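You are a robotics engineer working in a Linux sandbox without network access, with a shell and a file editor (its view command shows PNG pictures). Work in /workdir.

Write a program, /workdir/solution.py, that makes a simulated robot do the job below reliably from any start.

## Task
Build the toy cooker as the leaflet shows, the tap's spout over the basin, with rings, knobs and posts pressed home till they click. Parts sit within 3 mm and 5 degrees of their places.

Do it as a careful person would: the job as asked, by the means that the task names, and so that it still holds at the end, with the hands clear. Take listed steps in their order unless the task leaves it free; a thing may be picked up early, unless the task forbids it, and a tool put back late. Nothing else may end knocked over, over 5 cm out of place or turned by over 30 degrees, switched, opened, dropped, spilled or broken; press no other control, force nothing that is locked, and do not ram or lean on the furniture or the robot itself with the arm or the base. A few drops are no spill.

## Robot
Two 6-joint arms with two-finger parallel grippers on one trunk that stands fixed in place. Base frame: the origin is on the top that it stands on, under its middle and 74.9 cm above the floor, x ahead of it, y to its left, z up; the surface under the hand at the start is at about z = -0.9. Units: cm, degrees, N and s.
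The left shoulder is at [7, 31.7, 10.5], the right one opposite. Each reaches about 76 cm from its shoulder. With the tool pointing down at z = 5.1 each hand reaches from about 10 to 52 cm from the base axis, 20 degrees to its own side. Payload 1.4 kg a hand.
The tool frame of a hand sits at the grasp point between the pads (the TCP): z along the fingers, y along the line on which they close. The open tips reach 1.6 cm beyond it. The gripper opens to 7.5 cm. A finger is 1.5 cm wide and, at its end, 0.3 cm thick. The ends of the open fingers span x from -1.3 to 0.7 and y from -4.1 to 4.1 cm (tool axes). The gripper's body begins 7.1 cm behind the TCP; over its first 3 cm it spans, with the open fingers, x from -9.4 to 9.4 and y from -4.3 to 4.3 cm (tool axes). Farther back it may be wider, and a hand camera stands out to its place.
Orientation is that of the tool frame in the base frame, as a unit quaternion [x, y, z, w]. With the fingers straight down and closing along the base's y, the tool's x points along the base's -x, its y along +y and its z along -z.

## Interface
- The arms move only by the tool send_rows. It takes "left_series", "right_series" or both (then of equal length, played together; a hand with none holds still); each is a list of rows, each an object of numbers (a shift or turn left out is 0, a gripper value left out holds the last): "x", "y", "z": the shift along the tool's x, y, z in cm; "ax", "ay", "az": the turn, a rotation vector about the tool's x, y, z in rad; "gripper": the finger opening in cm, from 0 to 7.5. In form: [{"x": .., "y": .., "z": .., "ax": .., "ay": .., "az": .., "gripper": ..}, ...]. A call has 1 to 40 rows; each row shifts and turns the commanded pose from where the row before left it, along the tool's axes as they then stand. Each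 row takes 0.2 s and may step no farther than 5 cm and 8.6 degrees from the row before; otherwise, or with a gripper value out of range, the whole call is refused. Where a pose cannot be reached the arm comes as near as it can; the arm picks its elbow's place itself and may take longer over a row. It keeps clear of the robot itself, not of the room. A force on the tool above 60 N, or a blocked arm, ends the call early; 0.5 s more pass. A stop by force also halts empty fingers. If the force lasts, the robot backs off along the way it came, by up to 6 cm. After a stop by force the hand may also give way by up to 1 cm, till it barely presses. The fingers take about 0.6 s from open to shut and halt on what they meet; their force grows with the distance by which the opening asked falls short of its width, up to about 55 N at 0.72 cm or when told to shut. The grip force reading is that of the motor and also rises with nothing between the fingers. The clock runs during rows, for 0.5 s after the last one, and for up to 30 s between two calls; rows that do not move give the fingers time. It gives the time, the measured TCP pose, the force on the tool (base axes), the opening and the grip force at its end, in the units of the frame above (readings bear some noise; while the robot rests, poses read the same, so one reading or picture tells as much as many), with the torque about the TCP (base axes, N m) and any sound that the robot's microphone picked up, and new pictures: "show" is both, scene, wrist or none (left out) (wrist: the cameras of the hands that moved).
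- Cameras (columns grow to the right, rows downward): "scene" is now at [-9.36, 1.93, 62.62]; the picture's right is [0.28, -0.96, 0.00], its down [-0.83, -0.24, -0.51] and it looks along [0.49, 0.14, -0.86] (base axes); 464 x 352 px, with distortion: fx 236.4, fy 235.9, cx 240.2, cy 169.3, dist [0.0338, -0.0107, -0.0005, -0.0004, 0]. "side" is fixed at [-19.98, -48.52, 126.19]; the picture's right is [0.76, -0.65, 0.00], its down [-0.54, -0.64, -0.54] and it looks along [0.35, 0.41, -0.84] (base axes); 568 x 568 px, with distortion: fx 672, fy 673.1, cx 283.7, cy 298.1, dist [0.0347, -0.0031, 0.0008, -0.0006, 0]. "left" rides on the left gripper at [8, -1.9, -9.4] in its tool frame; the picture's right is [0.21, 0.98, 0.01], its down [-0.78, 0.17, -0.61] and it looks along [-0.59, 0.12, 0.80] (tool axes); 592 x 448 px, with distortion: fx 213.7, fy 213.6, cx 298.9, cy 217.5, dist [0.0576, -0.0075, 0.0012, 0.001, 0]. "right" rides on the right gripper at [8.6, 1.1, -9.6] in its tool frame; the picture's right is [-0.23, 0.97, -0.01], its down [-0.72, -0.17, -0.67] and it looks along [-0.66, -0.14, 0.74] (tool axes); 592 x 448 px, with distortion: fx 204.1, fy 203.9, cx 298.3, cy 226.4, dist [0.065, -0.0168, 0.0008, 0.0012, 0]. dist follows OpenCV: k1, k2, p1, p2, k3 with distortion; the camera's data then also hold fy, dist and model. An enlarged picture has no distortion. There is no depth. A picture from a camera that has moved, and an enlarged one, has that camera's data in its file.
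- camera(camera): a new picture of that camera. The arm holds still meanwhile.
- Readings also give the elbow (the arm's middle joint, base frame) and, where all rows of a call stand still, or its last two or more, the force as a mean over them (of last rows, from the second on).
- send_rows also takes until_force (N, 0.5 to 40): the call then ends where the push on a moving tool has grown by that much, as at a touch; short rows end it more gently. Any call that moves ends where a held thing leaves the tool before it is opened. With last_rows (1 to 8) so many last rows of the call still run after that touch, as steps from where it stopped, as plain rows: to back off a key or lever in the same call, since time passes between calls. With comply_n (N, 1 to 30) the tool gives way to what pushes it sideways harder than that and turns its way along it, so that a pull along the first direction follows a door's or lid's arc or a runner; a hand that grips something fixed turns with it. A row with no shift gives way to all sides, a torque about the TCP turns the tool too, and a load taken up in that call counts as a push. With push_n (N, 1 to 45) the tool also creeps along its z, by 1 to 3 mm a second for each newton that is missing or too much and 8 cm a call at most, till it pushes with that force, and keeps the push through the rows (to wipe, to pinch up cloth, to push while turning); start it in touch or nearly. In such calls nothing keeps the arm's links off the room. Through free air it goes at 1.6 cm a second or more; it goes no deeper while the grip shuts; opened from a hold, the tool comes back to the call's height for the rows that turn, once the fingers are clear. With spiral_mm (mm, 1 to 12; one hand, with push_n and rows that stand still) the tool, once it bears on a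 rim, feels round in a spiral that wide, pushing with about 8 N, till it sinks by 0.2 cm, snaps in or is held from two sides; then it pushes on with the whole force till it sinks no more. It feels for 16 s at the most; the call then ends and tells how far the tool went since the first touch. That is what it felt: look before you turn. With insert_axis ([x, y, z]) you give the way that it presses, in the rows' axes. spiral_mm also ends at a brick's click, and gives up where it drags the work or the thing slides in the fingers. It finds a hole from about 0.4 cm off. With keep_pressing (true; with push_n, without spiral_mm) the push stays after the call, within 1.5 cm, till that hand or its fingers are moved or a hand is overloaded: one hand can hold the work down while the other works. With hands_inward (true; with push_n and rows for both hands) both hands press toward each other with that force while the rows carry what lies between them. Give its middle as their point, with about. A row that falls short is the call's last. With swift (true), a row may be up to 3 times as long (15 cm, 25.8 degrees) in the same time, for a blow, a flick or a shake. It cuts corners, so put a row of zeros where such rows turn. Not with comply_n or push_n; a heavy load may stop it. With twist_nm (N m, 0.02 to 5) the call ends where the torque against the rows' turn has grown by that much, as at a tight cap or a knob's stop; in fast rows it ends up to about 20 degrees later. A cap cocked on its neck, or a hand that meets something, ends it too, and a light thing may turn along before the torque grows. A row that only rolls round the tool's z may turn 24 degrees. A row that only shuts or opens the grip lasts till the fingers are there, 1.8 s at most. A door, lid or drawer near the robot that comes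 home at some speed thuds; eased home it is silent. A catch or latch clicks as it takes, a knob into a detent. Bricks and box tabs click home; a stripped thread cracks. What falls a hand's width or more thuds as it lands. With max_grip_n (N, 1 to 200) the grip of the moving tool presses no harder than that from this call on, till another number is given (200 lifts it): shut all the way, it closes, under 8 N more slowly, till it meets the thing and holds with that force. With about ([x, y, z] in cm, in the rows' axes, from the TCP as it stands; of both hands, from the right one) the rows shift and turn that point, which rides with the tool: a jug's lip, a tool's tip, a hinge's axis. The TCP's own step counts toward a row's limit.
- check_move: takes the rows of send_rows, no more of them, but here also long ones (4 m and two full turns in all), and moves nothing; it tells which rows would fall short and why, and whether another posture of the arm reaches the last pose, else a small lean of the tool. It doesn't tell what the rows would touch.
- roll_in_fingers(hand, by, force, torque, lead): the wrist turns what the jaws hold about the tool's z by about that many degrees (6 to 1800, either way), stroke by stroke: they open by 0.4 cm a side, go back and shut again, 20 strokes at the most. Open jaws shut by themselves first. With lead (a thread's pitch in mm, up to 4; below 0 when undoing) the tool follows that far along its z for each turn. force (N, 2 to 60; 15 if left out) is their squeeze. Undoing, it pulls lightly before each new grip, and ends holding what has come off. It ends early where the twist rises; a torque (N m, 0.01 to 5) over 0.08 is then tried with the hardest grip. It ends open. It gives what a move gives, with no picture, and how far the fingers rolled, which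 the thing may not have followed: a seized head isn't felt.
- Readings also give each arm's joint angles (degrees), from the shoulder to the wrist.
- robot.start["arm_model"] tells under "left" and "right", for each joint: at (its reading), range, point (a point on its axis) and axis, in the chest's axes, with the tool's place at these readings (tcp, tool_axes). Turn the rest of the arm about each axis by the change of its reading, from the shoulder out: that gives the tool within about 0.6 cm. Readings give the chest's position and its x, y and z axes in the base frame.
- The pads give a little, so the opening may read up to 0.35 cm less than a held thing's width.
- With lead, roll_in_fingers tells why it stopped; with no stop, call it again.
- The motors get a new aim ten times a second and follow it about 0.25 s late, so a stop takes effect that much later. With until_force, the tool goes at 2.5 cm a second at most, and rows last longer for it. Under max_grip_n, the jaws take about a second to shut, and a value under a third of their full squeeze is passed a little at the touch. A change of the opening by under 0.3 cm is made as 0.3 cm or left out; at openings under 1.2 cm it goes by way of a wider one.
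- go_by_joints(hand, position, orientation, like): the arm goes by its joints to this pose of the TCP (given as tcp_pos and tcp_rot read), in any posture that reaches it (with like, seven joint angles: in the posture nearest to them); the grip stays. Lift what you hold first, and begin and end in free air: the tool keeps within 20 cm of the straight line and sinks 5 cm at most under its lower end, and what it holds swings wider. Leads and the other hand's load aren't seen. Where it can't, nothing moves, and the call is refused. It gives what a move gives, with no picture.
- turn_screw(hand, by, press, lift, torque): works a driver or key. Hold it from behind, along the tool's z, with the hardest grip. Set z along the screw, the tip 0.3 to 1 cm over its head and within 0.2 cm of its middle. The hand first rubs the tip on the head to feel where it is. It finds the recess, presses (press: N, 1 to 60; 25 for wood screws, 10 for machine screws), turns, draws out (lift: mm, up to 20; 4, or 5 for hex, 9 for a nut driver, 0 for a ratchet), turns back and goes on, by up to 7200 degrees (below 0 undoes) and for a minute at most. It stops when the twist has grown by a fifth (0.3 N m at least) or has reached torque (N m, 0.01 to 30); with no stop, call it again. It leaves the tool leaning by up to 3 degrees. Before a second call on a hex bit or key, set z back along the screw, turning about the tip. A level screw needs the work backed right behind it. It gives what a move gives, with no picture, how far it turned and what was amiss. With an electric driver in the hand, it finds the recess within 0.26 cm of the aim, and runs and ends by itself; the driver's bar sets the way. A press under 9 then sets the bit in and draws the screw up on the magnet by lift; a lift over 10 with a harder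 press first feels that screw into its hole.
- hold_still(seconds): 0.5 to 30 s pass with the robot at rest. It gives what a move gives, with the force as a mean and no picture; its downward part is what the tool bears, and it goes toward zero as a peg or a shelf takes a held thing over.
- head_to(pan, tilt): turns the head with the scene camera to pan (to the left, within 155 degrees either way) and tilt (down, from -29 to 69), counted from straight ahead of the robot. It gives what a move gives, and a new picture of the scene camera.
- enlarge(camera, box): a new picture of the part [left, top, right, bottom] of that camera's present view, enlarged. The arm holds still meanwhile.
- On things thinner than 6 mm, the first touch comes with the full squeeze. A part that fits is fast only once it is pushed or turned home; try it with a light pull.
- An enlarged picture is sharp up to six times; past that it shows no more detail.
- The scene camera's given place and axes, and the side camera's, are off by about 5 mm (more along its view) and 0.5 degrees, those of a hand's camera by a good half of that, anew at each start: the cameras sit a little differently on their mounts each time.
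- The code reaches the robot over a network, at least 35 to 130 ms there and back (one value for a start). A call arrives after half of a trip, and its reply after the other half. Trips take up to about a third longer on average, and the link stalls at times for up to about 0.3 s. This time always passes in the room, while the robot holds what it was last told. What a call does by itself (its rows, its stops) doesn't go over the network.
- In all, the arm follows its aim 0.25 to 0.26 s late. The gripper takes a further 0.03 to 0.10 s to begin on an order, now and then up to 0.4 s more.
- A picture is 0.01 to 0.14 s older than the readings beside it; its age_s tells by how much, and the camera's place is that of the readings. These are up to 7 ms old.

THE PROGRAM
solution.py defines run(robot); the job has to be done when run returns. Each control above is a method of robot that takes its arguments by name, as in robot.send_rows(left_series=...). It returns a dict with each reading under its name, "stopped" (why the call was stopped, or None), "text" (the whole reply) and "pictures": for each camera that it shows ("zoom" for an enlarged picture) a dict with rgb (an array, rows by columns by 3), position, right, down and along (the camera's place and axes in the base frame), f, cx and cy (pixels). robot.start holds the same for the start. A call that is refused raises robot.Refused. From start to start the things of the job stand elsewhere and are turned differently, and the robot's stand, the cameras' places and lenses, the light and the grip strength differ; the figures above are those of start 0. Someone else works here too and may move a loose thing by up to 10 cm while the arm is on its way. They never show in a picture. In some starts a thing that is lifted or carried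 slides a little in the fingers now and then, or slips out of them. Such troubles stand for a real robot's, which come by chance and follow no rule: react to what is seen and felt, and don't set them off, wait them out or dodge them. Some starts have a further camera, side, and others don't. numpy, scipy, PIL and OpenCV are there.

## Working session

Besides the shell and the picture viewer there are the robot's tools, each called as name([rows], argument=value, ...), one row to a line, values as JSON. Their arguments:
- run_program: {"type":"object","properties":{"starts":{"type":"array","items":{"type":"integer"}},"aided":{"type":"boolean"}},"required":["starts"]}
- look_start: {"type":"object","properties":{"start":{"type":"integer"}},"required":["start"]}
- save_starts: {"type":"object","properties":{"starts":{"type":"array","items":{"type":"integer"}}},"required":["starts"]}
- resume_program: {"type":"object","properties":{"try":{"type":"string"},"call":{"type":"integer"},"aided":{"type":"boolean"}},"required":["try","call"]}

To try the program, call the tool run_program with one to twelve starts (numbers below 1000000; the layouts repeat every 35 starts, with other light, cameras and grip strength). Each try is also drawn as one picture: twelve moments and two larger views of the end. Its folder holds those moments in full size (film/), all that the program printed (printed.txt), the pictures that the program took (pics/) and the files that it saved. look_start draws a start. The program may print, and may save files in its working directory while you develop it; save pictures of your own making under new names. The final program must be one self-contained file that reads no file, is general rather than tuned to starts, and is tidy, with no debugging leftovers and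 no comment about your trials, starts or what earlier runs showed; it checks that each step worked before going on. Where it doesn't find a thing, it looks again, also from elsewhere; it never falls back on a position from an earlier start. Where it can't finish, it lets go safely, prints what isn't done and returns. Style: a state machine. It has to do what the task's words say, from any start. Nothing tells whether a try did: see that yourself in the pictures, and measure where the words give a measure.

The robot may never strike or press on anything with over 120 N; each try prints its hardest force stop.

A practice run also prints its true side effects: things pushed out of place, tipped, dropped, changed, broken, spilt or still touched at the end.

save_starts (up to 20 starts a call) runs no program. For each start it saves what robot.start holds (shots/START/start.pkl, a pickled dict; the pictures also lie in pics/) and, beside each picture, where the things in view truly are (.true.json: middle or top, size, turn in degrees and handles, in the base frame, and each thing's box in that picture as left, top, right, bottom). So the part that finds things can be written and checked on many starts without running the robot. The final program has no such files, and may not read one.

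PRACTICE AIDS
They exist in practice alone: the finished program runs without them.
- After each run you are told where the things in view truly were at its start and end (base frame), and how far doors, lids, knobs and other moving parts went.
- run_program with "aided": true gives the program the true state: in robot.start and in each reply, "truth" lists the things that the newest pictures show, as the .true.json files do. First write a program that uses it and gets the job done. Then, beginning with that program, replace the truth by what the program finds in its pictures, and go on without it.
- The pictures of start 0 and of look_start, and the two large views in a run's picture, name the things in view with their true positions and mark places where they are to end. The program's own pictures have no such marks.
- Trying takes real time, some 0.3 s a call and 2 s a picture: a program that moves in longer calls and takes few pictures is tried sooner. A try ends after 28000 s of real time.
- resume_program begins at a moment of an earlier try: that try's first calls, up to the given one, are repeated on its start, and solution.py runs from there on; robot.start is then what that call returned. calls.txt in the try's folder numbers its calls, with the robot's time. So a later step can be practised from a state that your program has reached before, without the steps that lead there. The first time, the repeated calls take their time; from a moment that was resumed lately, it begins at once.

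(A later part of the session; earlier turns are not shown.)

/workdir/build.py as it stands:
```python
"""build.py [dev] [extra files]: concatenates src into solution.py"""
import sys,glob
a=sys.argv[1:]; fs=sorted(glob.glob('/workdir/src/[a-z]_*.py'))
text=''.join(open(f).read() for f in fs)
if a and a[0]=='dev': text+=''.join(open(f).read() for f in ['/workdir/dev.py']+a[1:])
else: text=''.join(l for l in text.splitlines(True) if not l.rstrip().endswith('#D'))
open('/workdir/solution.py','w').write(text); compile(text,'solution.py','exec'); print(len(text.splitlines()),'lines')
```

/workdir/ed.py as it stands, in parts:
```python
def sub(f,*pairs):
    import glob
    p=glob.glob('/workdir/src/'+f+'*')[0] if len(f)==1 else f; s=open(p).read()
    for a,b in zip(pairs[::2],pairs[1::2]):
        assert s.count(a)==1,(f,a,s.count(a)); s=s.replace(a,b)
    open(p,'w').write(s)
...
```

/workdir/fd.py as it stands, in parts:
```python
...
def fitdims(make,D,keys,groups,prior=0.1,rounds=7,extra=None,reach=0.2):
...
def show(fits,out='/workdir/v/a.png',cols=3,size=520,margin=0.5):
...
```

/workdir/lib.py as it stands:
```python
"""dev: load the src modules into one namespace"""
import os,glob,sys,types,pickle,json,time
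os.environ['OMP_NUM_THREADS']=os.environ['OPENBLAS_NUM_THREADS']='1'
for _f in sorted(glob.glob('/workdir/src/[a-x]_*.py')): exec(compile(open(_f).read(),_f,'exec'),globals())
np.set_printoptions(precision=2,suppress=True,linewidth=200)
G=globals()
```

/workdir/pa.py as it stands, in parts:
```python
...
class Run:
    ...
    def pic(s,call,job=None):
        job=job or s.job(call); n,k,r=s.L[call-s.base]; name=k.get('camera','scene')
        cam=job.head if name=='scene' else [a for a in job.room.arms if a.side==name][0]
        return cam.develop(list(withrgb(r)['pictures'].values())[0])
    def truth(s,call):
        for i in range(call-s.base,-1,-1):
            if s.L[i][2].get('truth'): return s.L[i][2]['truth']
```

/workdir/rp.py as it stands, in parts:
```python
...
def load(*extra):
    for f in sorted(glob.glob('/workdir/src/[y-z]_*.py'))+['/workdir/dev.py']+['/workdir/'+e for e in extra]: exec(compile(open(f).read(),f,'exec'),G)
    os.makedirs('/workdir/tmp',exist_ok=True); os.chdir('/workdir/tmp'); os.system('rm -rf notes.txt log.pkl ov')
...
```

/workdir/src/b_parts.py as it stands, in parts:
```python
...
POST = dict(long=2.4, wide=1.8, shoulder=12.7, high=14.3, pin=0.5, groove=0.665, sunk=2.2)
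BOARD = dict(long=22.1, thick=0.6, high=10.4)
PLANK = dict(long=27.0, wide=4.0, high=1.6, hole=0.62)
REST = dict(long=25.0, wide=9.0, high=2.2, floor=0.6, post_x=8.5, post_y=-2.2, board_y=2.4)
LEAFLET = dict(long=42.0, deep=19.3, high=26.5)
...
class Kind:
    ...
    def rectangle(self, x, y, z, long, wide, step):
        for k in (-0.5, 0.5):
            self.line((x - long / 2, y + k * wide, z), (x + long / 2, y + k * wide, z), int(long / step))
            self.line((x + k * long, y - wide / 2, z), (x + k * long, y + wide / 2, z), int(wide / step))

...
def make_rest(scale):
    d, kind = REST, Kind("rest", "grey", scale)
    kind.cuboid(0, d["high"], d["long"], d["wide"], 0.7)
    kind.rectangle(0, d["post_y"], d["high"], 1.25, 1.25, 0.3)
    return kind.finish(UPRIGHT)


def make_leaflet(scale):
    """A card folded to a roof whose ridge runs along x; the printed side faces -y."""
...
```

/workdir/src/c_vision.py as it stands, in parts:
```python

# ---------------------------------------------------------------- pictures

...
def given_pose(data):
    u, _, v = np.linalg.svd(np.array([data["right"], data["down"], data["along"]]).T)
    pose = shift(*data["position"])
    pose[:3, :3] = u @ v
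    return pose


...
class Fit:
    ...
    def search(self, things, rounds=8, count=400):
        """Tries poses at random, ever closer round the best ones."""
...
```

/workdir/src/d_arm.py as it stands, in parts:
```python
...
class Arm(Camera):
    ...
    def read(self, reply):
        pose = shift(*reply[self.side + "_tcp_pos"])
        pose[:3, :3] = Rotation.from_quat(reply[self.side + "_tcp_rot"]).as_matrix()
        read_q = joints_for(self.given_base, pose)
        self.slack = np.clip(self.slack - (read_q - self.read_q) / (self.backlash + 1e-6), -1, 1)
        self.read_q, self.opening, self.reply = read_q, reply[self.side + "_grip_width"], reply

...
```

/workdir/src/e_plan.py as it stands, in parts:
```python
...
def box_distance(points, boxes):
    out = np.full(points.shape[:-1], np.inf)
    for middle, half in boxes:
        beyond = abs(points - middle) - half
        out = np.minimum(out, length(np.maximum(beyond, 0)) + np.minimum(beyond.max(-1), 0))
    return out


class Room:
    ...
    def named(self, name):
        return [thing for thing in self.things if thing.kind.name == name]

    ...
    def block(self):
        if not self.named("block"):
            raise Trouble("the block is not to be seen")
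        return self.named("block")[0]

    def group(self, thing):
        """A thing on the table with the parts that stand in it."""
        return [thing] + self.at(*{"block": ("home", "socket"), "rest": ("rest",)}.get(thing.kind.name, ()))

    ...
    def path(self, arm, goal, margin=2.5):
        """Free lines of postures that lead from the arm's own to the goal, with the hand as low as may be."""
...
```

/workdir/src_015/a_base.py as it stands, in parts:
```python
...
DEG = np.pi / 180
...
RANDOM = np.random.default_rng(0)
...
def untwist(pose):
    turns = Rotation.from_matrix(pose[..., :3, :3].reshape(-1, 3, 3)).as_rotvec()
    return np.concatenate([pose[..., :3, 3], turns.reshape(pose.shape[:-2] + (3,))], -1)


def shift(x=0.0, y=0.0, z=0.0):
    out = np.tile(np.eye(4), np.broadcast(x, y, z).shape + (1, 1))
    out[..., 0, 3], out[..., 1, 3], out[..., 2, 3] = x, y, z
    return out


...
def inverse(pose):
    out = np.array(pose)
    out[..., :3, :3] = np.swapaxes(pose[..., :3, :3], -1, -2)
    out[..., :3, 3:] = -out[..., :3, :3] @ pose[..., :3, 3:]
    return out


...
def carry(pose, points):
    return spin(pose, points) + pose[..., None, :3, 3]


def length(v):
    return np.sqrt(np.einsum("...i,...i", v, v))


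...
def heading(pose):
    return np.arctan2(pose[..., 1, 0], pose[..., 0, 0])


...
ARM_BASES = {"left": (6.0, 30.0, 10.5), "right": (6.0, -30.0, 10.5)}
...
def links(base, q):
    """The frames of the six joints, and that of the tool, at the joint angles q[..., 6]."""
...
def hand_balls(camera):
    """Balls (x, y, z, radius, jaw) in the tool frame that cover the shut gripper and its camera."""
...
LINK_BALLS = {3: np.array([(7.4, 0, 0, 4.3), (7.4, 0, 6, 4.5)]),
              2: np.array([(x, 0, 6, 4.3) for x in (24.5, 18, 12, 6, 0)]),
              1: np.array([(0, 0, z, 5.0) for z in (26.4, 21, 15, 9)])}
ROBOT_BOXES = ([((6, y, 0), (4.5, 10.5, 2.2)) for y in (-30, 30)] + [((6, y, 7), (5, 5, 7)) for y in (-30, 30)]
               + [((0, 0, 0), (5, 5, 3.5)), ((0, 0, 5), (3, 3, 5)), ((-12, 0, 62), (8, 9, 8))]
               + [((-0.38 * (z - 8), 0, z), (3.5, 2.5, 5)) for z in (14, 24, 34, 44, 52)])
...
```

```bash
cd /workdir && cat tself.py; ./py <<'E'
from lib import *
import re
from collections import Counter
D=pickle.load(open('runs/017_start12/self.pkl','rb'))
L=pickle.load(open('runs/017_start12/log.pkl','rb'))
st=L[2]
cams={}
for s in ('left','right'):
    pose=shift(*st[s+'_tcp_pos']); pose[:3,:3]=Rotation.from_quat(st[s+'_tcp_rot']).as_matrix()
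    cams[s]=(inverse(pose)@given_pose(st['pictures'][s]))[:3,3]
print(cams)
print(Counter(re.sub(r'[-\d.]+','#',d[3].split('(')[-1]) for d in D))
B=[]
for side,mast,Q,r in D:
    m=re.search(r"\(row (\d+): the arm would meet the robot's body; short by ([\d.]+) cm and ([\d.]+)",r)
    if m and int(m[1])>11:
        i=int(m[1])-1; sh=float(m[2]); f=np.clip(1-sh/0.714,-1,1)
        B.append((side,mast,Q[i-1],Q[i],sh,float(m[3])))
print(len(B),Counter((b[0],b[1]) for b in B)); print(np.percentile([b[4] for b in B],[0,10,50,90,100]))
pickle.dump((B,cams),open('tmp/selfB.pkl','wb'))
for mast in (False,True):
  rows=[]
  for side,m,q0,q1,sh,an in B:
    if m!=mast: continue
    base=shift(*ARM_BASES[side]); fr=links(base,q1); hb=hand_balls(cams[side])
    C=carry(fr[-1],hb[:,:3]+np.outer(hb[:,4]*3.75,(0,1,0))); d=box_distance(C,ROBOT_BOXES)-hb[:,3]
    lk=min((box_distance(carry(fr[l],b[:,:3]),ROBOT_BOXES[4:] if l<3 else ROBOT_BOXES)-b[:,3]).min() for l,b in LINK_BALLS.items())
    rows.append((d.min(),d.argmin(),lk))
  rows=np.array(rows); print(mast,np.percentile(np.minimum(rows[:,0],rows[:,2]),[0,5,25,50,75,95,100]))
E
```

```text
from fd import *
import re
rows=[]
for d in sorted(sum([glob.glob('/workdir/runs/%s*'%a) for a in sys.argv[1:]],[])):
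    R=Run(d); job=R.job(len(R.L)-1+R.base); last=-9
    for c,(n,k,r) in enumerate(R.L):
        if n!='send_rows': continue
        for a in job.room.arms: a.read(r); a.load=None
        a=job.room.arms['right_series' in k]; m=re.search(r'\(row \d+: ([^;]*);',r['text']); o=job.room.other(a)
        a.base=a.given_base; C,rad=a.balls(a.read_q[None],a.opening); C=C[0]; n0=len(a.hand)
        hand=slice(n0-22,n0); fing=slice(0,n0-22); O,orad=o.balls(o.read_q[None],o.opening)
        v=[(box_distance(C[s],ROBOT_BOXES[b])-rad[s]).min() for s,b in ((fing,slice(0,2)),(fing,slice(2,4)),(hand,slice(0,4)),(slice(None),slice(4,99)))]
        v+=[(length(C[:n0,None]-C[-4:])-rad[:n0,None]-rad[-4:]).min(),(length(C[:n0,None]-C[-9:-4])-rad[:n0,None]-rad[-9:-4]).min(),(length(C[:,None]-O[0])-rad[:,None]-orad).min()]
        dd=length(C[:,:2])-rad; i=dd.argmin(); v+=[dd[i]]; P=C[i].round()
        if not m and dd[i]<7 and c-last>3 and c%4==0: print("  ok",d[-2:],c,a.side,"%.1f"%dd[i],P,rad[i])
        if m and c-last>3 and "meet" in m.group(1): print(d[-11:],c,a.side,np.array(v).round(1),P,rad[i],C[n0-4].round())
        if m: last=c
        elif c-last>3: rows.append(v)
print('plate col hand mast upper fore other'); print(np.sort(rows,0)[[0,10,40]])Traceback (most recent call last):
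  File "<stdin>", line 5, in <module>
FileNotFoundError: [Errno 2] No such file or directory: 'runs/017_start12/log.pkl'
```

```bash
cd /workdir && ls runs/017_start12 runs/017_start12/pics | head; ./py <<'E'
from lib import *
import re
from collections import Counter
D=pickle.load(open('runs/017_start12/self.pkl','rb'))
st=pickle.load(open('shots/12/start.pkl','rb'))
cams={}
for s in ('left','right'):
    pose=shift(*st[s+'_tcp_pos']); pose[:3,:3]=Rotation.from_quat(st[s+'_tcp_rot']).as_matrix()
    cams[s]=(inverse(pose)@given_pose(st['pictures'][s]))[:3,3]
print(cams)
print(Counter(re.sub(r'[-\d.]+','#',d[3].split('(')[-1]) for d in D))
B=[]
for side,mast,Q,r in D:
    m=re.search(r"\(row (\d+): the arm would meet the robot's body; short by ([\d.]+) cm and ([\d.]+)",r)
    if m and int(m[1])>11:
        i=int(m[1])-1; sh=float(m[2]); f=np.clip(1-sh/0.714,-1,1)
        B.append((side,mast,Q[i-1],Q[i],sh,float(m[3])))
print(len(B),Counter((b[0],b[1]) for b in B)); print(np.percentile([b[4] for b in B],[0,10,50,90,100]))
pickle.dump((B,cams),open('tmp/selfB.pkl','wb'))
for mast in (False,True):
  rows=[]
  for side,m,q0,q1,sh,an in B:
    if m!=mast: continue
    base=shift(*ARM_BASES[side]); fr=links(base,q1); hb=hand_balls(cams[side])
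    C=carry(fr[-1],hb[:,:3]+np.outer(hb[:,4]*3.75,(0,1,0))); d=box_distance(C,ROBOT_BOXES)-hb[:,3]
    lk=min((box_distance(carry(fr[l],b[:,:3]),ROBOT_BOXES[4:] if l<3 else ROBOT_BOXES)-b[:,3]).min() for l,b in LINK_BALLS.items())
    rows.append((d.min(),d.argmin(),lk))
  rows=np.array(rows); print(mast,np.percentile(np.minimum(rows[:,0],rows[:,2]),[0,5,25,50,75,95,100]))
E
```

```text
runs/017_start12:
calls.txt
film
film.png
pics
printed.txt
self.pkl
solution.py

runs/017_start12/pics:
{'left': array([ 7.92, -1.52, -9.81]), 'right': array([ 7.95,  1.9 , -9.55])}
Counter({"row #: the arm would meet the robot's body; short by # cm and # degrees; no clear posture reaches the last pose from here)": 807, 'every row is in reach': 46, "row #: the arm would meet the robot's body; short by # cm and # degrees; no clear posture reaches the last pose from here; it does with the tool turned by [#, #, #] degrees about the base axes)": 38, 'row #: the arm would meet the other arm; short by # cm and # degrees; no clear posture reaches the last pose from here)': 9})
733 Counter({('right', False): 309, ('left', False): 279, ('right', True): 73, ('left', True): 72})
[0.3 0.4 0.7 1.  1.1]
False [-2.53 -1.59 -0.78 -0.21  0.48  1.54  3.48]
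True [-2.74 -2.22 -1.31 -0.75 -0.24  0.38  0.73]
```

```bash
cd /workdir && ./py <<'E'
from lib import *
B,cams=pickle.load(open('tmp/selfB.pkl','rb'))
rows=[]
for side,m,q0,q1,sh,an in B:
    q=q1-sh/0.714*(q1-q0)
    base=shift(*ARM_BASES[side]); fr=links(base,q); hb=hand_balls(cams[side])
    C=carry(fr[-1],hb[:,:3]+np.outer(hb[:,4]*3.75,(0,1,0)))
    d=np.array([box_distance(C,[b])-hb[:,3] for b in ROBOT_BOXES]); bi,i=np.unravel_index(d.argmin(),d.shape)
    lk=min((box_distance(carry(fr[l],b[:,:3]),ROBOT_BOXES[4:] if l<3 else ROBOT_BOXES)-b[:,3]).min() for l,b in LINK_BALLS.items())
    up=(length(C[:,None]-carry(fr[1],LINK_BALLS[1][:,:3]))-hb[:,3,None]-5).min()+1
    cam=carry(inverse(fr[0]),C[-4:-3])[0]
    rows.append((min(d.min(),lk,up),side,m,bi,hb[i,:3].round(1),(C[i]-base[:3,3]*(1,1,0)).round(1),round(d.min(),1),round(lk,1),round(up,1),cam.round(1),round(q[0]/DEG)))
rows.sort(key=lambda r:-r[0])
for r in rows[:30]+rows[30:330:10]: print("%.1f"%r[0],*r[1:])
E
```

```text
3.1 right False 0 [  8.5   1.9 -10.5] [ 0.8 11.9  7. ] 3.1 7.2 12.0 [10.5  5.6 -3.5] 58
2.9 left False 1 [-0.6  0.2  1.4] [-1.8 11.8  5. ] 2.9 12.6 8.2 [ 12.7 -10.1   9.6] 120
2.6 right False 2 [-8.4 -1.2 -5.9] [-4.3 -8.9  6.8] 2.6 4.7 9.0 [16.6 14.3  8.2] -124
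2.6 left False 1 [-0.4 -1.1 -3.9] [  2.6 -13.3   4.6] 2.6 3.6 9.9 [10.6  5.1 -6.4] -50
2.4 left False 1 [-0.2  0.8 -2.4] [-1.5 13.4  3.7] 2.4 7.1 10.6 [13.  -8.8 -2.9] 78
2.4 left False 1 [-0.6  0.2  1.4] [ 1.  12.1  4.2] 2.4 7.4 8.9 [ 14.9 -13.8   7.3] 115
2.4 left False 1 [-0.6 -0.2  1.4] [ 4.4 10.   4.8] 2.4 9.1 7.3 [ 8.3 10.   8.3] 46
2.4 right False 0 [  8.5   1.9 -10.5] [-2.7 11.9  6.2] 2.4 5.6 10.8 [10.2  6.7 -4.3] 69
2.4 right False 0 [-8.4  1.2 -5.9] [-5.1 -9.7  5.8] 2.4 5.4 9.9 [ 16.3 -14.    2.9] -125
2.4 right False 0 [-0.2  0.8 -2.4] [  3.  -13.4   3.5] 2.4 7.2 10.3 [13.3 -6.4 -5.6] -102
2.3 right False 0 [-0.2  0.8 -2.4] [ 3.6 13.3  3.6] 2.3 3.8 9.9 [ 8.7 -5.5 -4.9] 49
2.2 left False 3 [-6.5 -1.2 -5.9] [ 7.2 -7.6  6. ] 2.2 4.6 9.5 [15.  13.9  3.3] -49
2.1 right False 0 [-4.8 -1.1 -3.9] [  6.6 -11.4   4.5] 2.1 7.7 10.7 [21.4 13.4  2.9] -72
2.0 left False 1 [-0.4 -1.1 -3.9] [-1.4 12.8  4.3] 2.0 5.8 9.7 [15.9  4.2 -8.4] 126
2.0 left False 3 [  8.5  -1.5 -10.8] [-8.9  3.4  6.2] 2.0 3.8 9.9 [ 7.9  5.4 -4.3] 124
2.0 right False 0 [-0.2  0.8 -2.4] [  0.7 -13.2   3.2] 2.0 7.0 9.8 [16.7 -4.5 -8.2] -117
2.0 right False 0 [-8.4  1.2 -5.9] [5.5 9.4 5.3] 2.0 4.6 9.3 [ 12.  -13.7   3.2] 49
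2.0 left False 1 [-0.2 -0.8 -2.4] [-2.4 12.9  3.7] 2.0 5.7 10.3 [10.8  7.6 -3.2] 119
2.0 left False 1 [-3.6 -0.8 -2.4] [ 0.4 13.   3.6] 2.0 7.4 10.2 [17.9 13.4  2.5] 75
2.0 right False 0 [ 0.1 -0.6 -1.1] [ -1.1 -13.1   2.6] 2.0 8.2 10.8 [11.3  9.8 -0.9] -85
1.9 right False 0 [-0.2 -0.8 -2.4] [ -2.4 -12.8   3.7] 1.9 6.8 10.3 [13.   8.9 -3.3] -82
1.9 left False 1 [-3.6  0.8 -2.4] [-0.1 12.6  4.1] 1.9 8.4 10.3 [ 21.1 -12.    1.4] 96
1.9 right False 0 [-0.2  0.8 -2.4] [  2.1 -12.8   3.7] 1.9 8.4 10.5 [14.1 -8.6 -3.3] -94
1.9 right False 2 [-0.6 -1.2 -5.9] [-3.2 -8.2 13.5] 1.9 9.3 6.8 [ 9.2 11.6  7.5] -112
1.9 left False 1 [-0.2  0.8 -2.4] [-1.3 12.9  3.6] 1.9 8.6 10.4 [19.6 -8.  -4. ] 82
1.9 right False 0 [-0.2 -0.8 -2.4] [  3.1 -13.3   3.5] 2.2 1.9 9.2 [ 9.5  6.5 -5.7] -47
1.9 right False 0 [-3.6  0.8 -2.4] [ -0.8 -13.    3.4] 1.9 7.9 10.4 [ 16.  -13.8   2.7] -80
1.9 left False 3 [-0.6  1.2 -5.9] [ 8.1 -0.   7.4] 1.9 4.7 8.4 [ 6.4 -9.9  0.2] -13
1.9 left False 1 [-1.1  0.3  0.8] [ 4.4 12.1  3.6] 1.9 7.0 9.1 [ 17.4 -13.5   6.1] 100
1.9 left False 1 [  8.5  -1.5 -10.8] [  4.  -10.9   5.9] 1.9 3.7 10.1 [ 9.6 -6.6 -4.6] -35
1.9 left False 3 [  8.5  -1.5 -10.8] [5.8 8.7 6. ] 1.9 3.5 8.5 [ 8.1  6.6 -4.5] 17
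1.8 left False 3 [-0.6  1.2 -5.9] [8.  0.7 7.4] 1.8 4.3 8.2 [ 6.5 -9.7 -0.5] -11
1.6 left False 3 [-0.6 -1.2 -5.9] [ 7.9 -0.8  7.4] 1.6 5.2 8.4 [ 7.3 10.3  0.4] -7
1.5 right False 2 [  8.5   1.9 -10.5] [8.4 1.1 8.7] 1.5 10.3 8.1 [ 8.5  0.9 -1.8] 1
1.4 right False 0 [ 0.1  0.6 -1.1] [  4.4 -12.6   2.3] 1.4 9.0 10.1 [17.5 -6.3 -6.4] -95
1.3 right False 2 [ 0.1 -0.6 -1.1] [ 1.3 -7.  13.6] 1.3 12.6 4.6 [ 4.8 10.  12.6] -76
1.3 right False 2 [-4.5 -1.2 -5.9] [ 7.5 -4.4  8.8] 1.3 4.9 7.8 [15.9  8.8 -3.2] -1
1.2 right False 2 [-8.4  1.2 -5.9] [7.5 2.  6.6] 1.2 4.7 8.1 [ 14.8 -13.5   2.2] 2
1.2 left False 3 [-4.5  1.2 -5.9] [7.3 5.6 8.5] 1.2 4.7 8.0 [ 13.2 -10.6  -1.4] 12
1.1 right False 0 [  8.5   1.9 -10.5] [ 6.1 -8.   4.7] 1.1 3.7 9.3 [ 8.7 -5.2 -5.8] -22
1.1 right False 0 [-8.4 -1.2 -5.9] [ -2.2 -12.4   3.5] 1.1 8.1 10.6 [17.8 14.4  4.1] -100
1.0 left False 3 [  8.5  -1.5 -10.8] [ 7.9  1.  11.8] 1.0 11.8 4.8 [7.9 1.2 1.3] -2
1.0 right True 4 [-8.4  1.2 -5.9] [-0.2 33.2  5.5] 1.0 5.6 14.9 [24.1 -8.6  3.1] 82
0.9 left False 3 [  8.5  -1.5 -10.8] [-3.2  7.8 13.8] 0.9 12.3 2.5 [8.4 0.7 3.3] 108
0.9 right False 2 [  8.5   1.9 -10.5] [ 2.1 -5.6 16.7] 0.9 7.9 1.0 [3.8 4.7 6.2] -120
0.8 left True 4 [-0.2 -0.8 -2.4] [  0.7 -30.7   3.8] 0.8 5.5 14.0 [19.2 -1.6 -2. ] -80
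0.8 right True 4 [-0.2  0.8 -2.4] [ 0.6 31.   3.5] 0.8 5.8 16.9 [19.5  0.5 -5.3] 79
0.7 left False 1 [ 0.1 -0.6 -1.1] [-5.7 11.   2.5] 0.7 5.3 6.8 [ 5.6  5.7 -0.4] 131
0.7 right False 2 [-0.6 -1.2 -5.9] [ 6.9 -4.3  7.4] 0.7 3.9 8.5 [11.1 11.7  0. ] -33
0.6 right False 0 [  8.5   1.9 -10.5] [ 5.7 -9.2  4.4] 0.6 3.9 10.2 [10.1 -3.9 -6.1] -37
0.6 right False 0 [-4.8  1.1 -3.9] [5.6 9.9 3.5] 0.6 7.0 9.4 [  9.  -11.7   3.8] 67
0.6 right False 2 [  8.5   1.9 -10.5] [ 2.3 -7.5 10.6] 0.6 6.5 7.7 [ 7.2 -3.2  0.1] -49
0.5 left False 1 [-4.8  1.1 -3.9] [ 5.4 10.7  3.5] 0.5 7.7 10.3 [ 15.5 -14.1   4.1] 77
0.5 left False 3 [  8.5  -1.5 -10.8] [ 2.3 -7.4 13.8] 0.5 10.3 2.6 [ 7.4 -2.2  3.3] -56
0.5 right True 4 [-0.2  0.8 -2.4] [ 0.2 29.9  3.9] 0.5 6.1 11.4 [21.9  1.   2.3] 81
0.4 left False 3 [-2.5 -1.2 -5.9] [ 6.7 -4.4 12.5] 0.4 7.0 4.8 [ 5.4 10.2 10.8] -45
0.4 right False 2 [-0.4 -3.3 -7.9] [7.1 4.  9.2] 0.4 2.2 7.9 [ 5.3  9.1 -1.2] 38
0.4 right False 2 [  3.    0.7 -11.7] [ 5.5  6.6 12.1] 0.4 3.7 6.9 [ 3.9  6.8 -0.9] 27
0.3 left False 1 [ 0.1 -0.6 -1.1] [  4.4 -11.4   2.5] 0.3 7.2 9.9 [17.  10.2 -1.8] -67
0.3 right False 0 [ 0.1  0.6 -1.1] [ 5.3 -9.   2.6] 0.3 3.6 8.2 [ 12.  -13.1   1.7] -32
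```

```bash
cd /workdir && ./py <<'E'
from lib import *
from scipy.optimize import minimize
B,cams=pickle.load(open('tmp/selfB.pkl','rb'))
S={False:[],True:[]}
for side,m,q0,q1,sh,an in B:
    q=q1-sh/0.714*(q1-q0)
    base=shift(*ARM_BASES[side]); fr=links(base,q); hb=hand_balls(cams[side])
    C=np.vstack([carry(fr[-1],hb[:,:3]+np.outer(hb[:,4]*3.75,(0,1,0))),carry(fr[3],LINK_BALLS[3][:,:3])]); r=np.r_[hb[:,3],LINK_BALLS[3][:,3]]
    up=(length(C[:-2,None]-carry(fr[1],LINK_BALLS[1][:,:3]))-hb[:,3,None]-5).min()+1
    own=(box_distance(C,ROBOT_BOXES[:4])-r).min(); ms=(box_distance(C,ROBOT_BOXES[4:])-r).min()
    S[ms<own-1].append((C-base[:3,3]*(1,1,0),carry(inverse(fr[0]),C),r,up,C))
A,Rr,r,up,_=[np.array(c) for c in zip(*S[False])]; r=r[0]; print(A.shape)
n=len(r); cam=np.zeros(n); cam[-6]=1; fing=np.r_[hand_balls(cams['left'])[:,4]!=0,0,0]; wr=np.zeros(n); wr[-2:]=1
def cl(p,mode):
    rr=r+p[0]+p[1]*cam*(mode>0)+p[2]*fing*(mode>0)+p[3]*wr
    d=box_distance(A,[((0,0,0),p[4:7])])
    if mode<2: d=np.minimum(d,box_distance(A,[((0,0,0),p[7:10])]))
    else:
        d=np.minimum(d,box_distance(A,[((0,0,0),p[7:10])]))
        d=np.minimum(d,box_distance(Rr,[((p[10],0,p[11]),p[12:15])]))
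    return np.minimum((d-rr).min(1),up+p[15])
for mode in (0,1,2):
    p=np.array([1,0,0,-1,4,10,2.2,4,4,14 if mode<2 else 6,1,0,4,4,4,0.])
    for it in range(3): p=least_squares(lambda p:cl(p,mode),p+RANDOM.normal(0,.05,16),loss='soft_l1',f_scale=.5).x
    print(mode,p,np.percentile(cl(p,mode),[0,1,5,25,50,75,95,99,100]))
_,_,_,up,A=[np.array(c) for c in zip(*S[True])]; print(A.shape)
rr=r+p[0]+p[1]*cam+p[2]*fing+p[3]*wr
def cm(u):
    bx=[((0,0,0),(u[0],u[0],u[1])),((0,0,0),(u[2],u[2],u[3]))]+[((-0.38 * (z - 8), 0, z), (u[4], u[5], 5)) for z in (14, 24, 34, 44, 52)]
    return (box_distance(A,bx)-rr).min(1)
u=least_squares(cm,[4,3,2,10,2.5,1.5],loss='soft_l1',f_scale=.5).x; print(u,np.percentile(cm(u),[0,1,5,25,50,75,95,99,100]))
E
```

```text
(589, 66, 3)
0 [    3.71 -8573.38 -1189.47 -9255.31     0.59     7.42     4.14     2.3      1.46    12.08     1.      -0.       3.87     3.98     3.96    -0.54] [-2.9  -2.05 -1.24 -0.33  0.03  0.35  0.72  1.02  1.3 ]
1 [ 3.24  0.58  0.86  0.05  0.36  7.11  4.04  2.02  1.33 12.15  1.02 -0.02  3.92  3.95  4.1  -0.57] [-3.01 -1.99 -1.23 -0.31  0.02  0.32  0.72  1.    1.22]
2 [   1.13    0.21    0.42   -1.71    2.62    8.18    5.15    1.44    9.41    5.19 -173.72    0.09  178.67    1.51    2.68    0.78] [-1.47 -1.17 -0.82 -0.26  0.03  0.26  0.64  0.96  1.03]
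(144, 66, 3)
[3.16 4.44 1.49 8.78 0.31 0.66] [-1.71 -1.3  -0.75 -0.33  0.03  0.33  0.7   0.84  0.94]
```

```bash
cd /workdir && cp -r src src_016 && cat ed.py fd.py pa.py | head -120; ./nt 016_start35 | grep -n -i -E "post|TROUBLE" | head -20
```

```text
def sub(f,*pairs):
    import glob
    p=glob.glob('/workdir/src/'+f+'*')[0] if len(f)==1 else f; s=open(p).read()
    for a,b in zip(pairs[::2],pairs[1::2]):
        assert s.count(a)==1,(f,a,s.count(a)); s=s.replace(a,b)
    open(p,'w').write(s)
def redef(f,name,text):
    """replace a def/class (by its header start, incl. indentation) with text"""
    import glob,re
    p=glob.glob('/workdir/src/'+f+'*')[0]; L=open(p).read().split('\n')
    i=[k for k,l in enumerate(L) if l.startswith(name)]; assert len(i)==1,(name,i); i=i[0]
    ind=len(name)-len(name.lstrip()); j=i+1
    while j<len(L) and (not L[j].strip() or len(L[j])-len(L[j].lstrip())>ind): j+=1
    while not L[j-1].strip(): j-=1
    new=text.strip('\n').split('\n') if text.strip() else []
    if not new:
        while j<len(L) and not L[j].strip() and not L[i-1].strip(): i-=1
    open(p,'w').write('\n'.join(L[:i]+new+L[j:]))
"""fd.py: fit dims. groups: list of (pictures, thing, plays-maker, others)"""
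from pa import *
def fitdims(make,D,keys,groups,prior=0.1,rounds=7,extra=None,reach=0.2):
    d0=np.array([D[k] for k in keys]); n=len(keys)
    fits=[Fit(p,[t],pl,o) for p,t,pl,o in groups]
    def setd(v):
        for k,x in zip(keys,v): D[k]=float(x)
        ks={}
        for p,t,pl,o in groups:
            if t.kind.scale not in ks: ks[t.kind.scale]=make(t.kind.scale)
            t.kind=ks[t.kind.scale]
    d=d0.copy()
    for it in range(rounds):
        setd(d); obs=[]
        for fi,f in enumerate(fits):
            for p,t,pts,nr in f.sights(f.things,4000):
                eye=(inverse(t.pose)@p.pose)[:3,3]; allp=t.kind.outline(eye)[0]; idx=length(pts[:,None]-allp).argmin(1)
                th=carry(inverse(p.pose)@t.pose,pts); u=p.project(th); pc=p.focal[0]/th[:,2]
                o,c=p.seek(u,nr,np.clip(reach*.75**it*pc,2,14)); obs.append((fi,p,t,eye,idx,len(allp),u+o[:,None]*nr,nr,np.sqrt(c)/np.hypot(.5,.01*pc)))
        base=[t.kind.outline(eye)[0][idx] for fi,p,t,eye,idx,*_ in obs]; der=[]
        for j in range(n):
            for e in (1e-5,-1e-5):
                setd(d+e*np.eye(n)[j]); o=[t.kind.outline(eye)[0] for fi,p,t,eye,*_ in obs]
                if all(len(a)==b[5] for a,b in zip(o,obs)): break
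            der.append([(a[b[4]]-c)/e for a,b,c in zip(o,obs,base)])
        setd(d); cuts=np.cumsum([n]+[len(f.values) for f in fits])
        def res(x):
            out=[(x[:n]-d0)/prior,x[n:]]
            if extra: out.append(np.array(extra(dict(D,**dict(zip(keys,x[:n])))))/0.003)
            for i,(fi,p,t,eye,idx,_,u,nr,w) in enumerate(obs):
                pts=base[i]+sum((x[j]-d[j])*der[j][i] for j in range(n))
                r=w*((p.project(carry(fits[fi].seen(p,t,x[cuts[fi]:cuts[fi+1]]),pts))-u)*nr).sum(1); k=max(3*.7**it,1)
                out.append(np.sign(r)*k*np.sqrt(np.log1p((r/k)**2)))
            return np.concatenate(out)
        s=least_squares(res,np.concatenate([d]+[f.values for f in fits]),method='lm',max_nfev=600); x=s.x; d=x[:n]
        for i,f in enumerate(fits): f.adopt(x[cuts[i]:cuts[i+1]])
    setd(d); sd=np.sqrt(np.diag(np.linalg.inv(s.jac.T@s.jac)))[:n]
    print(', '.join('%s=%.3f(%.3f)'%a for a in zip(keys,d,sd)))
    for f in fits: f.polish(0.05,1); print('q %.2f'%f.quality(f.things[0]),G['change'](f,f.things[0]))
    return fits
def show(fits,out='/workdir/v/a.png',cols=3,size=520,margin=0.5):
    ims=[]
    for f in fits:
        for p,t,pts,nr in f.sights(f.things[-1:],4000):
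            u=p.pixels(carry(t.pose,pts)); c0=(u.min(0)+u.max(0))/2; w=np.ptp(u,axis=0).max()*1.15; k=size/w
            M=np.array([[k,0,size/2-k*c0[0]],[0,k,size/2-k*c0[1]]]); im=cv2.warpAffine(p.rgb[:,:,::-1],M,(size,size),flags=cv2.INTER_CUBIC)
            d,c=p.seek(u,nr,np.full(len(u),3.0))
            for a,dd,cc in zip(u@M[:,:2].T+M[:,2],d,c): cv2.circle(im,tuple(np.round(a*16).astype(int)),18,(0,255,0) if cc>.4 and abs(dd)<1.2 else (255,0,255),-1,cv2.LINE_AA,4)
            ims.append(im)
    from mont import mont; mont(ims,cols,out)
"""pa.py: helpers to get pictures + job state at a call of a run"""
from rp import *
class Run:
    def __init__(s,d):
        s.d=os.path.abspath(d if d.startswith('/') else '/workdir/runs/'+d); s.L=readlog(s.d)
        if 'restore' not in G: load()
        s.snaps=sorted(glob.glob(s.d+'/st/*.pkl'),key=lambda f:(os.path.basename(f)[:4],os.path.getmtime(f))); s.base=int(os.path.basename(s.snaps[0])[:4])
    def job(s,call):
        f=[x for x in s.snaps if int(os.path.basename(x)[:4])<=call][-1]; job=G['restore'](f,None)
        for i in range(int(os.path.basename(f)[:4])+1,call+1):
            n,k,r=s.L[i-s.base]
            for a in job.room.arms:
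                if a.side+'_series' in k: a.read(r)
            if n=='head_to': job.head.given=given_pose(r['pictures']['scene'])
        return job
    def pic(s,call,job=None):
        job=job or s.job(call); n,k,r=s.L[call-s.base]; name=k.get('camera','scene')
        cam=job.head if name=='scene' else [a for a in job.room.arms if a.side==name][0]
        return cam.develop(list(withrgb(r)['pictures'].values())[0])
    def truth(s,call):
        for i in range(call-s.base,-1,-1):
            if s.L[i][2].get('truth'): return s.L[i][2]['truth']
32:[287 145] TROUBLE the fingers did not get hold of the tap
46:[648 174] CHOSE post 1.1 left 46 home tilt 20
47:[672 178] TROUBLE the block is not where it was
50:[806 212] SEATED post 0.08 0.05 0.3 True
51:[904 243] TROUBLE the post is not to be found
52:[997 272] TROUBLE the post is not to be found
53:[1093 301] TROUBLE the post is not to be found
54:[1184 327] TROUBLE the post is not to be found
55:[1280 356] TROUBLE the post is not to be found
56:[1366 387] TROUBLE the post is not to be found
57:[1457 417] TROUBLE the post is not to be found
58:[1553 447] TROUBLE the post is not to be found
```

```bash
cd /workdir && awk -F'[[ ]' '$2>=648 && $2<=672' runs/016_start35/notes.txt | cut -c1-220; ./py <<'E'
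from fd import *
R=Run('016_start35')
print(R.truth(660)[:20][-4:])
for c in range(657,669):
    n,k,r=R.L[c]
    t={x['name'] if 'name' in x else str(x)[:10]:x for x in r.get('truth',[])}
    print(c,n,len(k.get('left_series',[])),r.get('left_tcp_pos'),r.get('left_contact_force'),r.get('left_grip_width'),[(a,b.get('middle'),b.get('turn'),b.get('tilt')) for a,b in t.items() if 'rest' in a or 'post' in a])
E
```

```text
[648 174] == ARRANGE
[648 174] == CHOOSE
[648 174] CHOSE post 1.1 left 46 home tilt 20
[648 174] == TAKE
[652 175] locate post q 0.80 c 1.00 [ 0.01  0.13 -0.03 -0.14  0.19  4.1 ]
[657 176] locate post q 0.77 c 0.99 [ 0.11  0.06  0.   -0.44  0.77  3.3 ]
[661 176] at grasp [ 0.02 -0.03  0.09 -0.01  0.08 -0.05]
[662 176] width 2.24 2.30 [-0.01 -0.04 -0.06  0.01  0.08  0.06]
[664 176] == PLACE
[668 177] measure q 0.62 0.69 n 437 341 blk [-0.18 -1.06 -0.04 -0.03 -0.05 -0.78] part [-0.04  0.07  0.07 -0.25 -0.88  0.22]
[672 177] measure q 0.42 0.65 n 429 333 blk [-0.09 -0.02 -0.09 -0.01  0.08 -0.04] part [-0.02  0.02 -0.01  0.06 -0.05  0.08]
[672 178] measure q 0.42 0.65 n 429 335 blk [-0.09 -0.02 -0.09 -0.02  0.08 -0.04] part [-0.03  0.03 -0.01  0.04 -0.07  0.09]
[672 178] TROUBLE the block is not where it was
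[672 178] == RECOVER
[{'name': 'grooved post', 'centre': [40.0, 43.7, 6.5], 'size': [2.3, 1.7, 13.7], 'yaw': 103.0, 'tilt': 0, 'foot_top_z': [-0.3, 13.4]}, {'name': 'parts rest', 'centre': [40.1, 52.1, 0.2], 'size': [24.0, 8.6, 2.1], 'yaw': -77.0, 'tilt': 0, 'foot_top_z': [-0.9, 1.2]}, {'name': 'leaflet', 'centre': [69.3, 18.9, 12.4], 'size': [42.3, 19.4, 26.7], 'yaw': -90.0, 'tilt': 0, 'foot_top_z': [-0.9, 25.8]}, {'name': 'ball of twine', 'centre': [71.0, 71.6, 2.6], 'size': [7.3, 7.3, 7.0], 'yaw': -68.0, 'tilt': 0, 'foot_top_z': [-0.9, 6.1]}]
657 camera 0 None None None [('grooved post', None, None, 0), ('parts rest', None, None, 0)]
658 send_rows 6 [39.96, 44.2, 8.87] [-0.5, 0.3, 0.7] 4.67 [('grooved post', None, None, 0), ('parts rest', None, None, 0)]
659 send_rows 2 [40.14, 44.23, 8.8] [-0.2, 0.4, -0.5] 4.67 [('grooved post', None, None, 0), ('parts rest', None, None, 0)]
660 send_rows 2 [40.12, 44.2, 8.81] [-0.4, -0.2, -1.2] 4.67 [('grooved post', None, None, 0), ('parts rest', None, None, 0)]
661 send_rows 2 [40.17, 44.12, 8.88] [0.1, 0.4, -0.3] 4.67 [('grooved post', None, None, 0), ('parts rest', None, None, 0)]
662 send_rows 2 [40.16, 44.1, 9.03] [0.6, 0.5, -0.7] 2.24 [('grooved post', None, None, 1), ('parts rest', None, None, 0)]
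663 send_rows 8 [40.19, 44.07, 10.5] [-0.7, -0.3, -4.0] 2.24 [('grooved post', None, None, 1), ('parts rest', None, None, 4)]
664 send_rows 4 [39.87, 43.83, 12.43] [-1.7, -1.3, -4.4] 2.24 [('grooved post', None, None, 2), ('parts rest', None, None, 9)]
665 send_rows 19 [28.61, 17.49, 17.86] [-1.5, 1.5, -1.1] 2.24 [('grooved post', None, None, 0), ('parts rest', None, None, 27)]
666 camera 0 None None None [('grooved post', None, None, 0), ('parts rest', None, None, 27)]
667 enlarge 0 None None None [('grooved post', None, None, 0), ('parts rest', None, None, 27)]
668 enlarge 0 None None None [('grooved post', None, None, 0), ('parts rest', None, None, 27)]
```

```bash
cd /workdir && ./py <<'E'
from fd import *
R=Run('016_start35')
for c in (648,664):
    job=R.job(c); rest=job.room.named('rest')[0]
    print(c,'rest yaw',heading(rest.pose)/DEG,'block',heading(job.room.block.pose)/DEG,[t['yaw'] for t in R.truth(600) if 'block' in t['name']])
    for t in job.room.named('post')+job.room.named('board'): print('  ',t.kind.name,t.place,untwist(inverse(rest.pose)@t.pose)/np.repeat((rest.kind.scale,DEG),3))
for c in range(661,666): print([(t['name'],t['centre'],t['yaw'],t['tilt']) for t in R.truth(c) if 'post' in t['name'] or 'rest' in t['name']])
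for d in sorted(glob.glob('runs/01[3-6]*')):
    L=open(d+'/notes.txt').read().split('\n'); R=None
    for i,l in enumerate(L):
        if 'CHOSE post' in l or 'CHOSE board' in l:
            w=[x for x in L[i:i+8] if 'width' in x]
            if w:
                R=R or Run(os.path.basename(d)); c=int(w[0][1:].split()[0])-R.base
                print(d[5:],l.split()[3:],[x.split('[')[2][-18:] for x in L[i:i+6] if 'locate' in x],[(round(R.L[c+j][2]['left_tcp_pos'][2]-R.L[c][2]['left_tcp_pos'][2],2),R.L[c+j][2]['left_contact_force'][2]) for j in (1,2)])
E
./mm 2 600 runs/016_start35/ov/656_locate_0.jpg runs/016_start35/ov/656_locate_1.jpg
```

```text
648 rest yaw -76.78757462992971 block 41.78001011076087 [42.0]
   post rest [-8.54 -2.18  0.6   0.67  0.5   0.59]
   post rest [ 8.52 -2.19  0.6   0.33  0.17  0.49]
   board rest [ 0.02  2.41  0.6   0.61 -0.02  0.11]
664 rest yaw -76.68289614804324 block 41.78001011076087 [42.0]
   post rest [-8.65 -2.15  0.61  0.71  1.17  0.27]
   post hand [ 8.74 -2.77  4.16 -2.22 -0.63  7.48]
   board rest [ 0.01  2.41  0.61  0.27 -0.02  0.17]
[('grooved post', [36.2, 59.6, 6.5], 103.0, 0), ('grooved post', [40.0, 43.7, 6.5], 103.0, 0), ('parts rest', [40.1, 52.1, 0.2], -77.0, 0)]
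[('grooved post', [36.2, 59.6, 6.5], 103.0, 0), ('grooved post', [39.9, 43.8, 6.6], 109.0, 1), ('parts rest', [40.1, 52.2, 0.2], -77.0, 0)]
[('grooved post', [35.9, 59.9, 6.8], 104.0, 4), ('grooved post', [39.9, 43.8, 8.0], 109.0, 1), ('parts rest', [40.0, 52.1, 1.0], -76.0, 4)]
[('grooved post', [34.3, 59.6, 7.1], 108.0, 9), ('grooved post', [39.6, 43.4, 9.9], 109.0, 2), ('parts rest', [39.0, 51.5, 2.1], -72.0, 9)]
[('grooved post', [31.7, 39.2, 7.0], 60.0, 38), ('grooved post', [28.5, 17.9, 15.4], 43.0, 0), ('parts rest', [32.5, 28.1, 4.3], -116.0, 27)]
```

View /workdir/v/a.png

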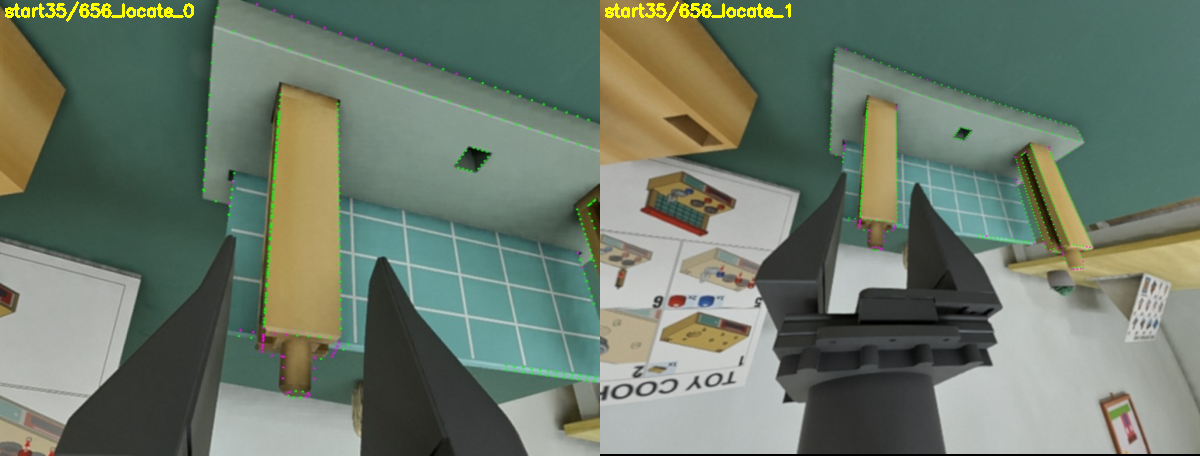

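```bash
cd /workdir && ./py <<'E'
from ed import *
sub('b','REST = dict(long=25.0, wide=9.0, high=2.2, floor=0.6, post_x=8.5, post_y=-2.2, board_y=2.4)',
'REST = dict(long=25.0, wide=9.0, high=2.2, floor=0.6, post_x=8.5, post_y=-2.2, board_y=2.4, play=0.2, p2=0.2, p3=0.2, p4=0.2)',
'''    kind.rectangle(0, d["post_y"], d["high"], 1.25, 1.25, 0.3)
''','''    kind.rectangle(0, d["post_y"], d["high"], 1.25, 1.25, 0.3)
    kind.rectangle(0, d["board_y"], d["high"], BOARD["long"] + d["p3"], BOARD["thick"] + d["p4"], 0.27)
    for x in -d["post_x"], d["post_x"]:
        kind.rectangle(x, d["post_y"], d["high"], POST["long"] + d["play"], POST["wide"] + d["p2"], 0.45)
''')
E
python3 build.py dev; grep -h "locate board\|locate post" runs/016_start{36,42,43}/notes.txt | cut -c1-100; ./py <<'E'
from fd import *
groups=[]
for d in ('016_start36','016_start42','016_start43'):
    R=Run(d)
    for l in open(R.d+'/notes.txt'):
        if 'locate board' in l or 'locate post' in l:
            c=int(l[1:].split()[0]); job=R.job(c); rest=job.room.named('rest')[0]; ps=[R.pic(c-1,job),R.pic(c,job)]
            if len(groups)<16: groups.append((ps,rest,[G['Play'](job.room.group(rest),rest.pose,.3,.5)],job.room.things))
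fits=fitdims(G['make_rest'],G['REST'],['play','p2','p3','p4','post_x','post_y','board_y'],groups,reach=.3)
show(fits[3:6]+fits[-3:])
E
```

```text
2339 lines
[840 157] locate post q 0.73 c 0.70 [-0.05 -0.07  0.01 -0.24  0.58  1.79]
[845 158] locate post q 0.80 c 0.98 [ 0.04 -0.01 -0.02 -0.04  0.03  0.7 ]
[893 160] locate post q 0.70 c 0.18 [-0.01  0.22  0.02  0.65  0.27  2.  ]
[898 161] locate post q 0.86 c 0.72 [-0.07 -0.12 -0.12 -0.36 -1.15  0.3 ]
[943 164] locate board q 0.43 c 0.78 [0.23 0.56 0.09 5.76 0.31 0.34]
[943 164] locate board q 0.26 c 0.81 [0.08 0.62 0.69 6.96 0.35 0.06]
[703 124] locate post q 0.77 c 0.98 [ 0.15 -0.01  0.15 -0.48  0.99  0.1 ]
[708 125] locate post q 0.82 c 0.98 [-0.05 -0.02 -0.    0.76 -0.27 -0.14]
[762 128] locate post q 0.78 c 1.00 [ 0.13  0.06 -0.11 -0.3   0.97  5.42]
[766 129] locate post q 0.76 c 1.00 [ 0.17  0.02 -0.01  0.11  0.82  4.05]
[812 132] locate board q 0.59 c 0.10 [-0.55  0.53  0.16 -1.15 -3.09  2.07]
[817 133] locate board q 0.34 c 0.00 [ 1.43 -0.59  0.11  0.81  2.37  0.  ]
[817 133] locate board q 0.45 c 0.03 [ 2.57  0.6   0.08 -0.23 -0.61 -2.33]
[834 135] locate board q 0.62 c 0.12 [-0.   -0.13  0.12  0.17  0.49  0.13]
[839 135] locate board q 0.53 c 0.05 [ 0.04  0.2  -0.   -0.21 -0.62 -0.09]
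[839 136] locate board q 0.44 c 0.00 [ 2.01  1.66 -0.08 -0.27 -0.87  2.42]
[856 137] locate board q 0.59 c 0.07 [-0.25  0.42 -0.   -1.79 -5.37  0.36]
[861 138] locate board q 0.30 c 0.04 [ 0.21 -0.4  -0.43  1.21  3.54 -0.54]
[861 138] locate board q 0.25 c 0.44 [-2.47  3.46 -0.93 -0.07 -0.24  2.91]
[548 77] locate post q 0.78 c 1.00 [-0.07 -0.18  0.06 -0.55  0.23 -0.07]
[553 78] locate post q 0.78 c 1.00 [-0.03  0.05  0.05  0.65 -0.21 -0.04]
[605 81] locate post q 0.64 c 1.00 [ 0.09  0.04 -0.07 -0.12 -0.49  1.4 ]
[610 82] locate post q 0.80 c 1.00 [ 0.08 -0.01  0.03  0.2   0.79  2.67]
[653 85] locate board q 0.65 c 0.18 [-0.12 -0.05 -0.02  0.23  0.32  0.32]
[658 85] locate board q 0.60 c 0.13 [ 0.05  0.06 -0.03  0.05  0.06  0.02]Traceback (most recent call last):
  File "<stdin>", line 7, in <module>
IndexError: list index out of range
```

View /workdir/v/a.png

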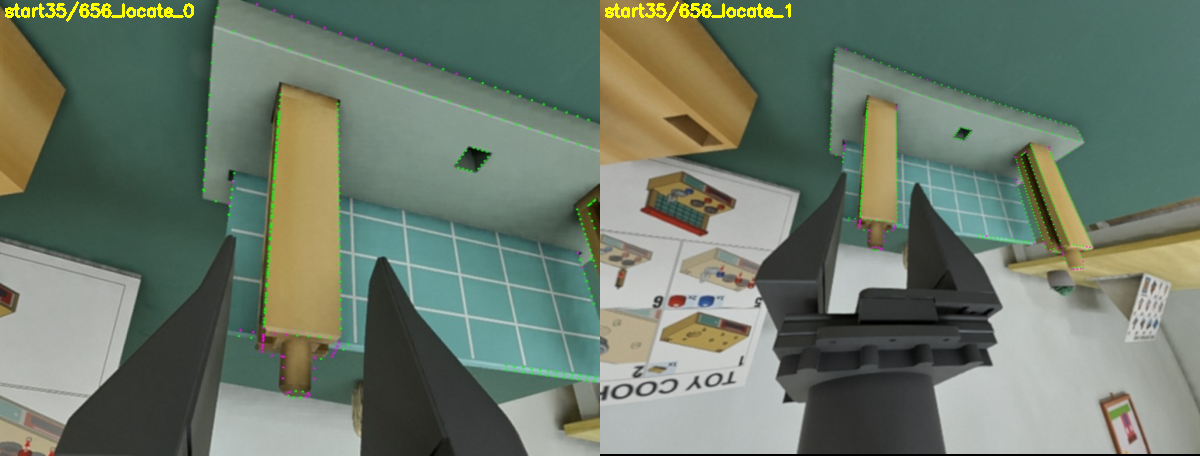

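```bash
cd /workdir && ./py <<'E'
from fd import *
groups=[]
for d,cs in (('016_start36',(845,898,943)),('016_start42',(708,766,812,834,856)),('016_start43',(553,610,653,658))):
    R=Run(d)
    for c in cs:
        job=R.job(c-1); rest=job.room.named('rest')[0]; ps=[R.pic(c-1,job),R.pic(c,job)]
        groups.append((ps,rest,[G['Play'](job.room.group(rest),rest.pose,.3,.5)],job.room.things))
        print(d,c,[(t['name'],t['tilt']) for t in R.truth(c) if 'board' in t['name'] or 'splash' in t['name']])
fits=fitdims(G['make_rest'],G['REST'],['play','p2','p3','p4','post_x','post_y','board_y'],groups,reach=.3)
show([fits[2],fits[5],fits[-1]],size=460)
E
```

```text
016_start36 845 [('tiled back board', 0)]
016_start36 898 [('tiled back board', 0)]
016_start36 943 [('tiled back board', 0)]
016_start42 708 [('tiled back board', 0)]
016_start42 766 [('tiled back board', 0)]
016_start42 812 [('tiled back board', 3)]
016_start42 834 [('tiled back board', 3)]
016_start42 856 [('tiled back board', 3)]
016_start43 553 [('tiled back board', 0)]
016_start43 610 [('tiled back board', 0)]
016_start43 653 [('tiled back board', 0)]
016_start43 658 [('tiled back board', 0)]
play=0.238(0.010), p2=0.235(0.007), p3=0.575(0.021), p4=0.336(0.009), post_x=8.521(0.005), post_y=-2.204(0.003), board_y=2.354(0.004)
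q 0.38 [-0.1  -0.13  0.01  0.1   0.25  0.49]
q 0.00 [0. 0. 0. 0. 0. 0.]
q 0.66 [ 0.1   0.05 -0.06 -0.33 -0.19  0.01]
q 0.63 [ 0.02 -0.39  0.53 -0.13  0.55  0.04]
q 0.73 [-0.01 -0.03 -0.09 -0.09 -0.42  0.13]
q 0.71 [-0.35  0.15  0.2  -0.18  0.11  2.33]
q 0.72 [-0.05 -0.1   0.13 -0.04  0.39  0.14]
q 0.68 [ 0.02 -0.21  0.15  0.16  0.57  0.1 ]
q 0.74 [-0.1  -0.12  0.17  0.09 -0.04 -0.11]
q 0.70 [ 0.18 -0.02  0.02 -0.84 -1.43 -0.1 ]
q 0.67 [-0.14  0.01 -0.02 -0.46 -0.8   0.15]
q 0.57 [-0.1   0.02 -0.02 -0.61 -0.63  0.5 ]
```

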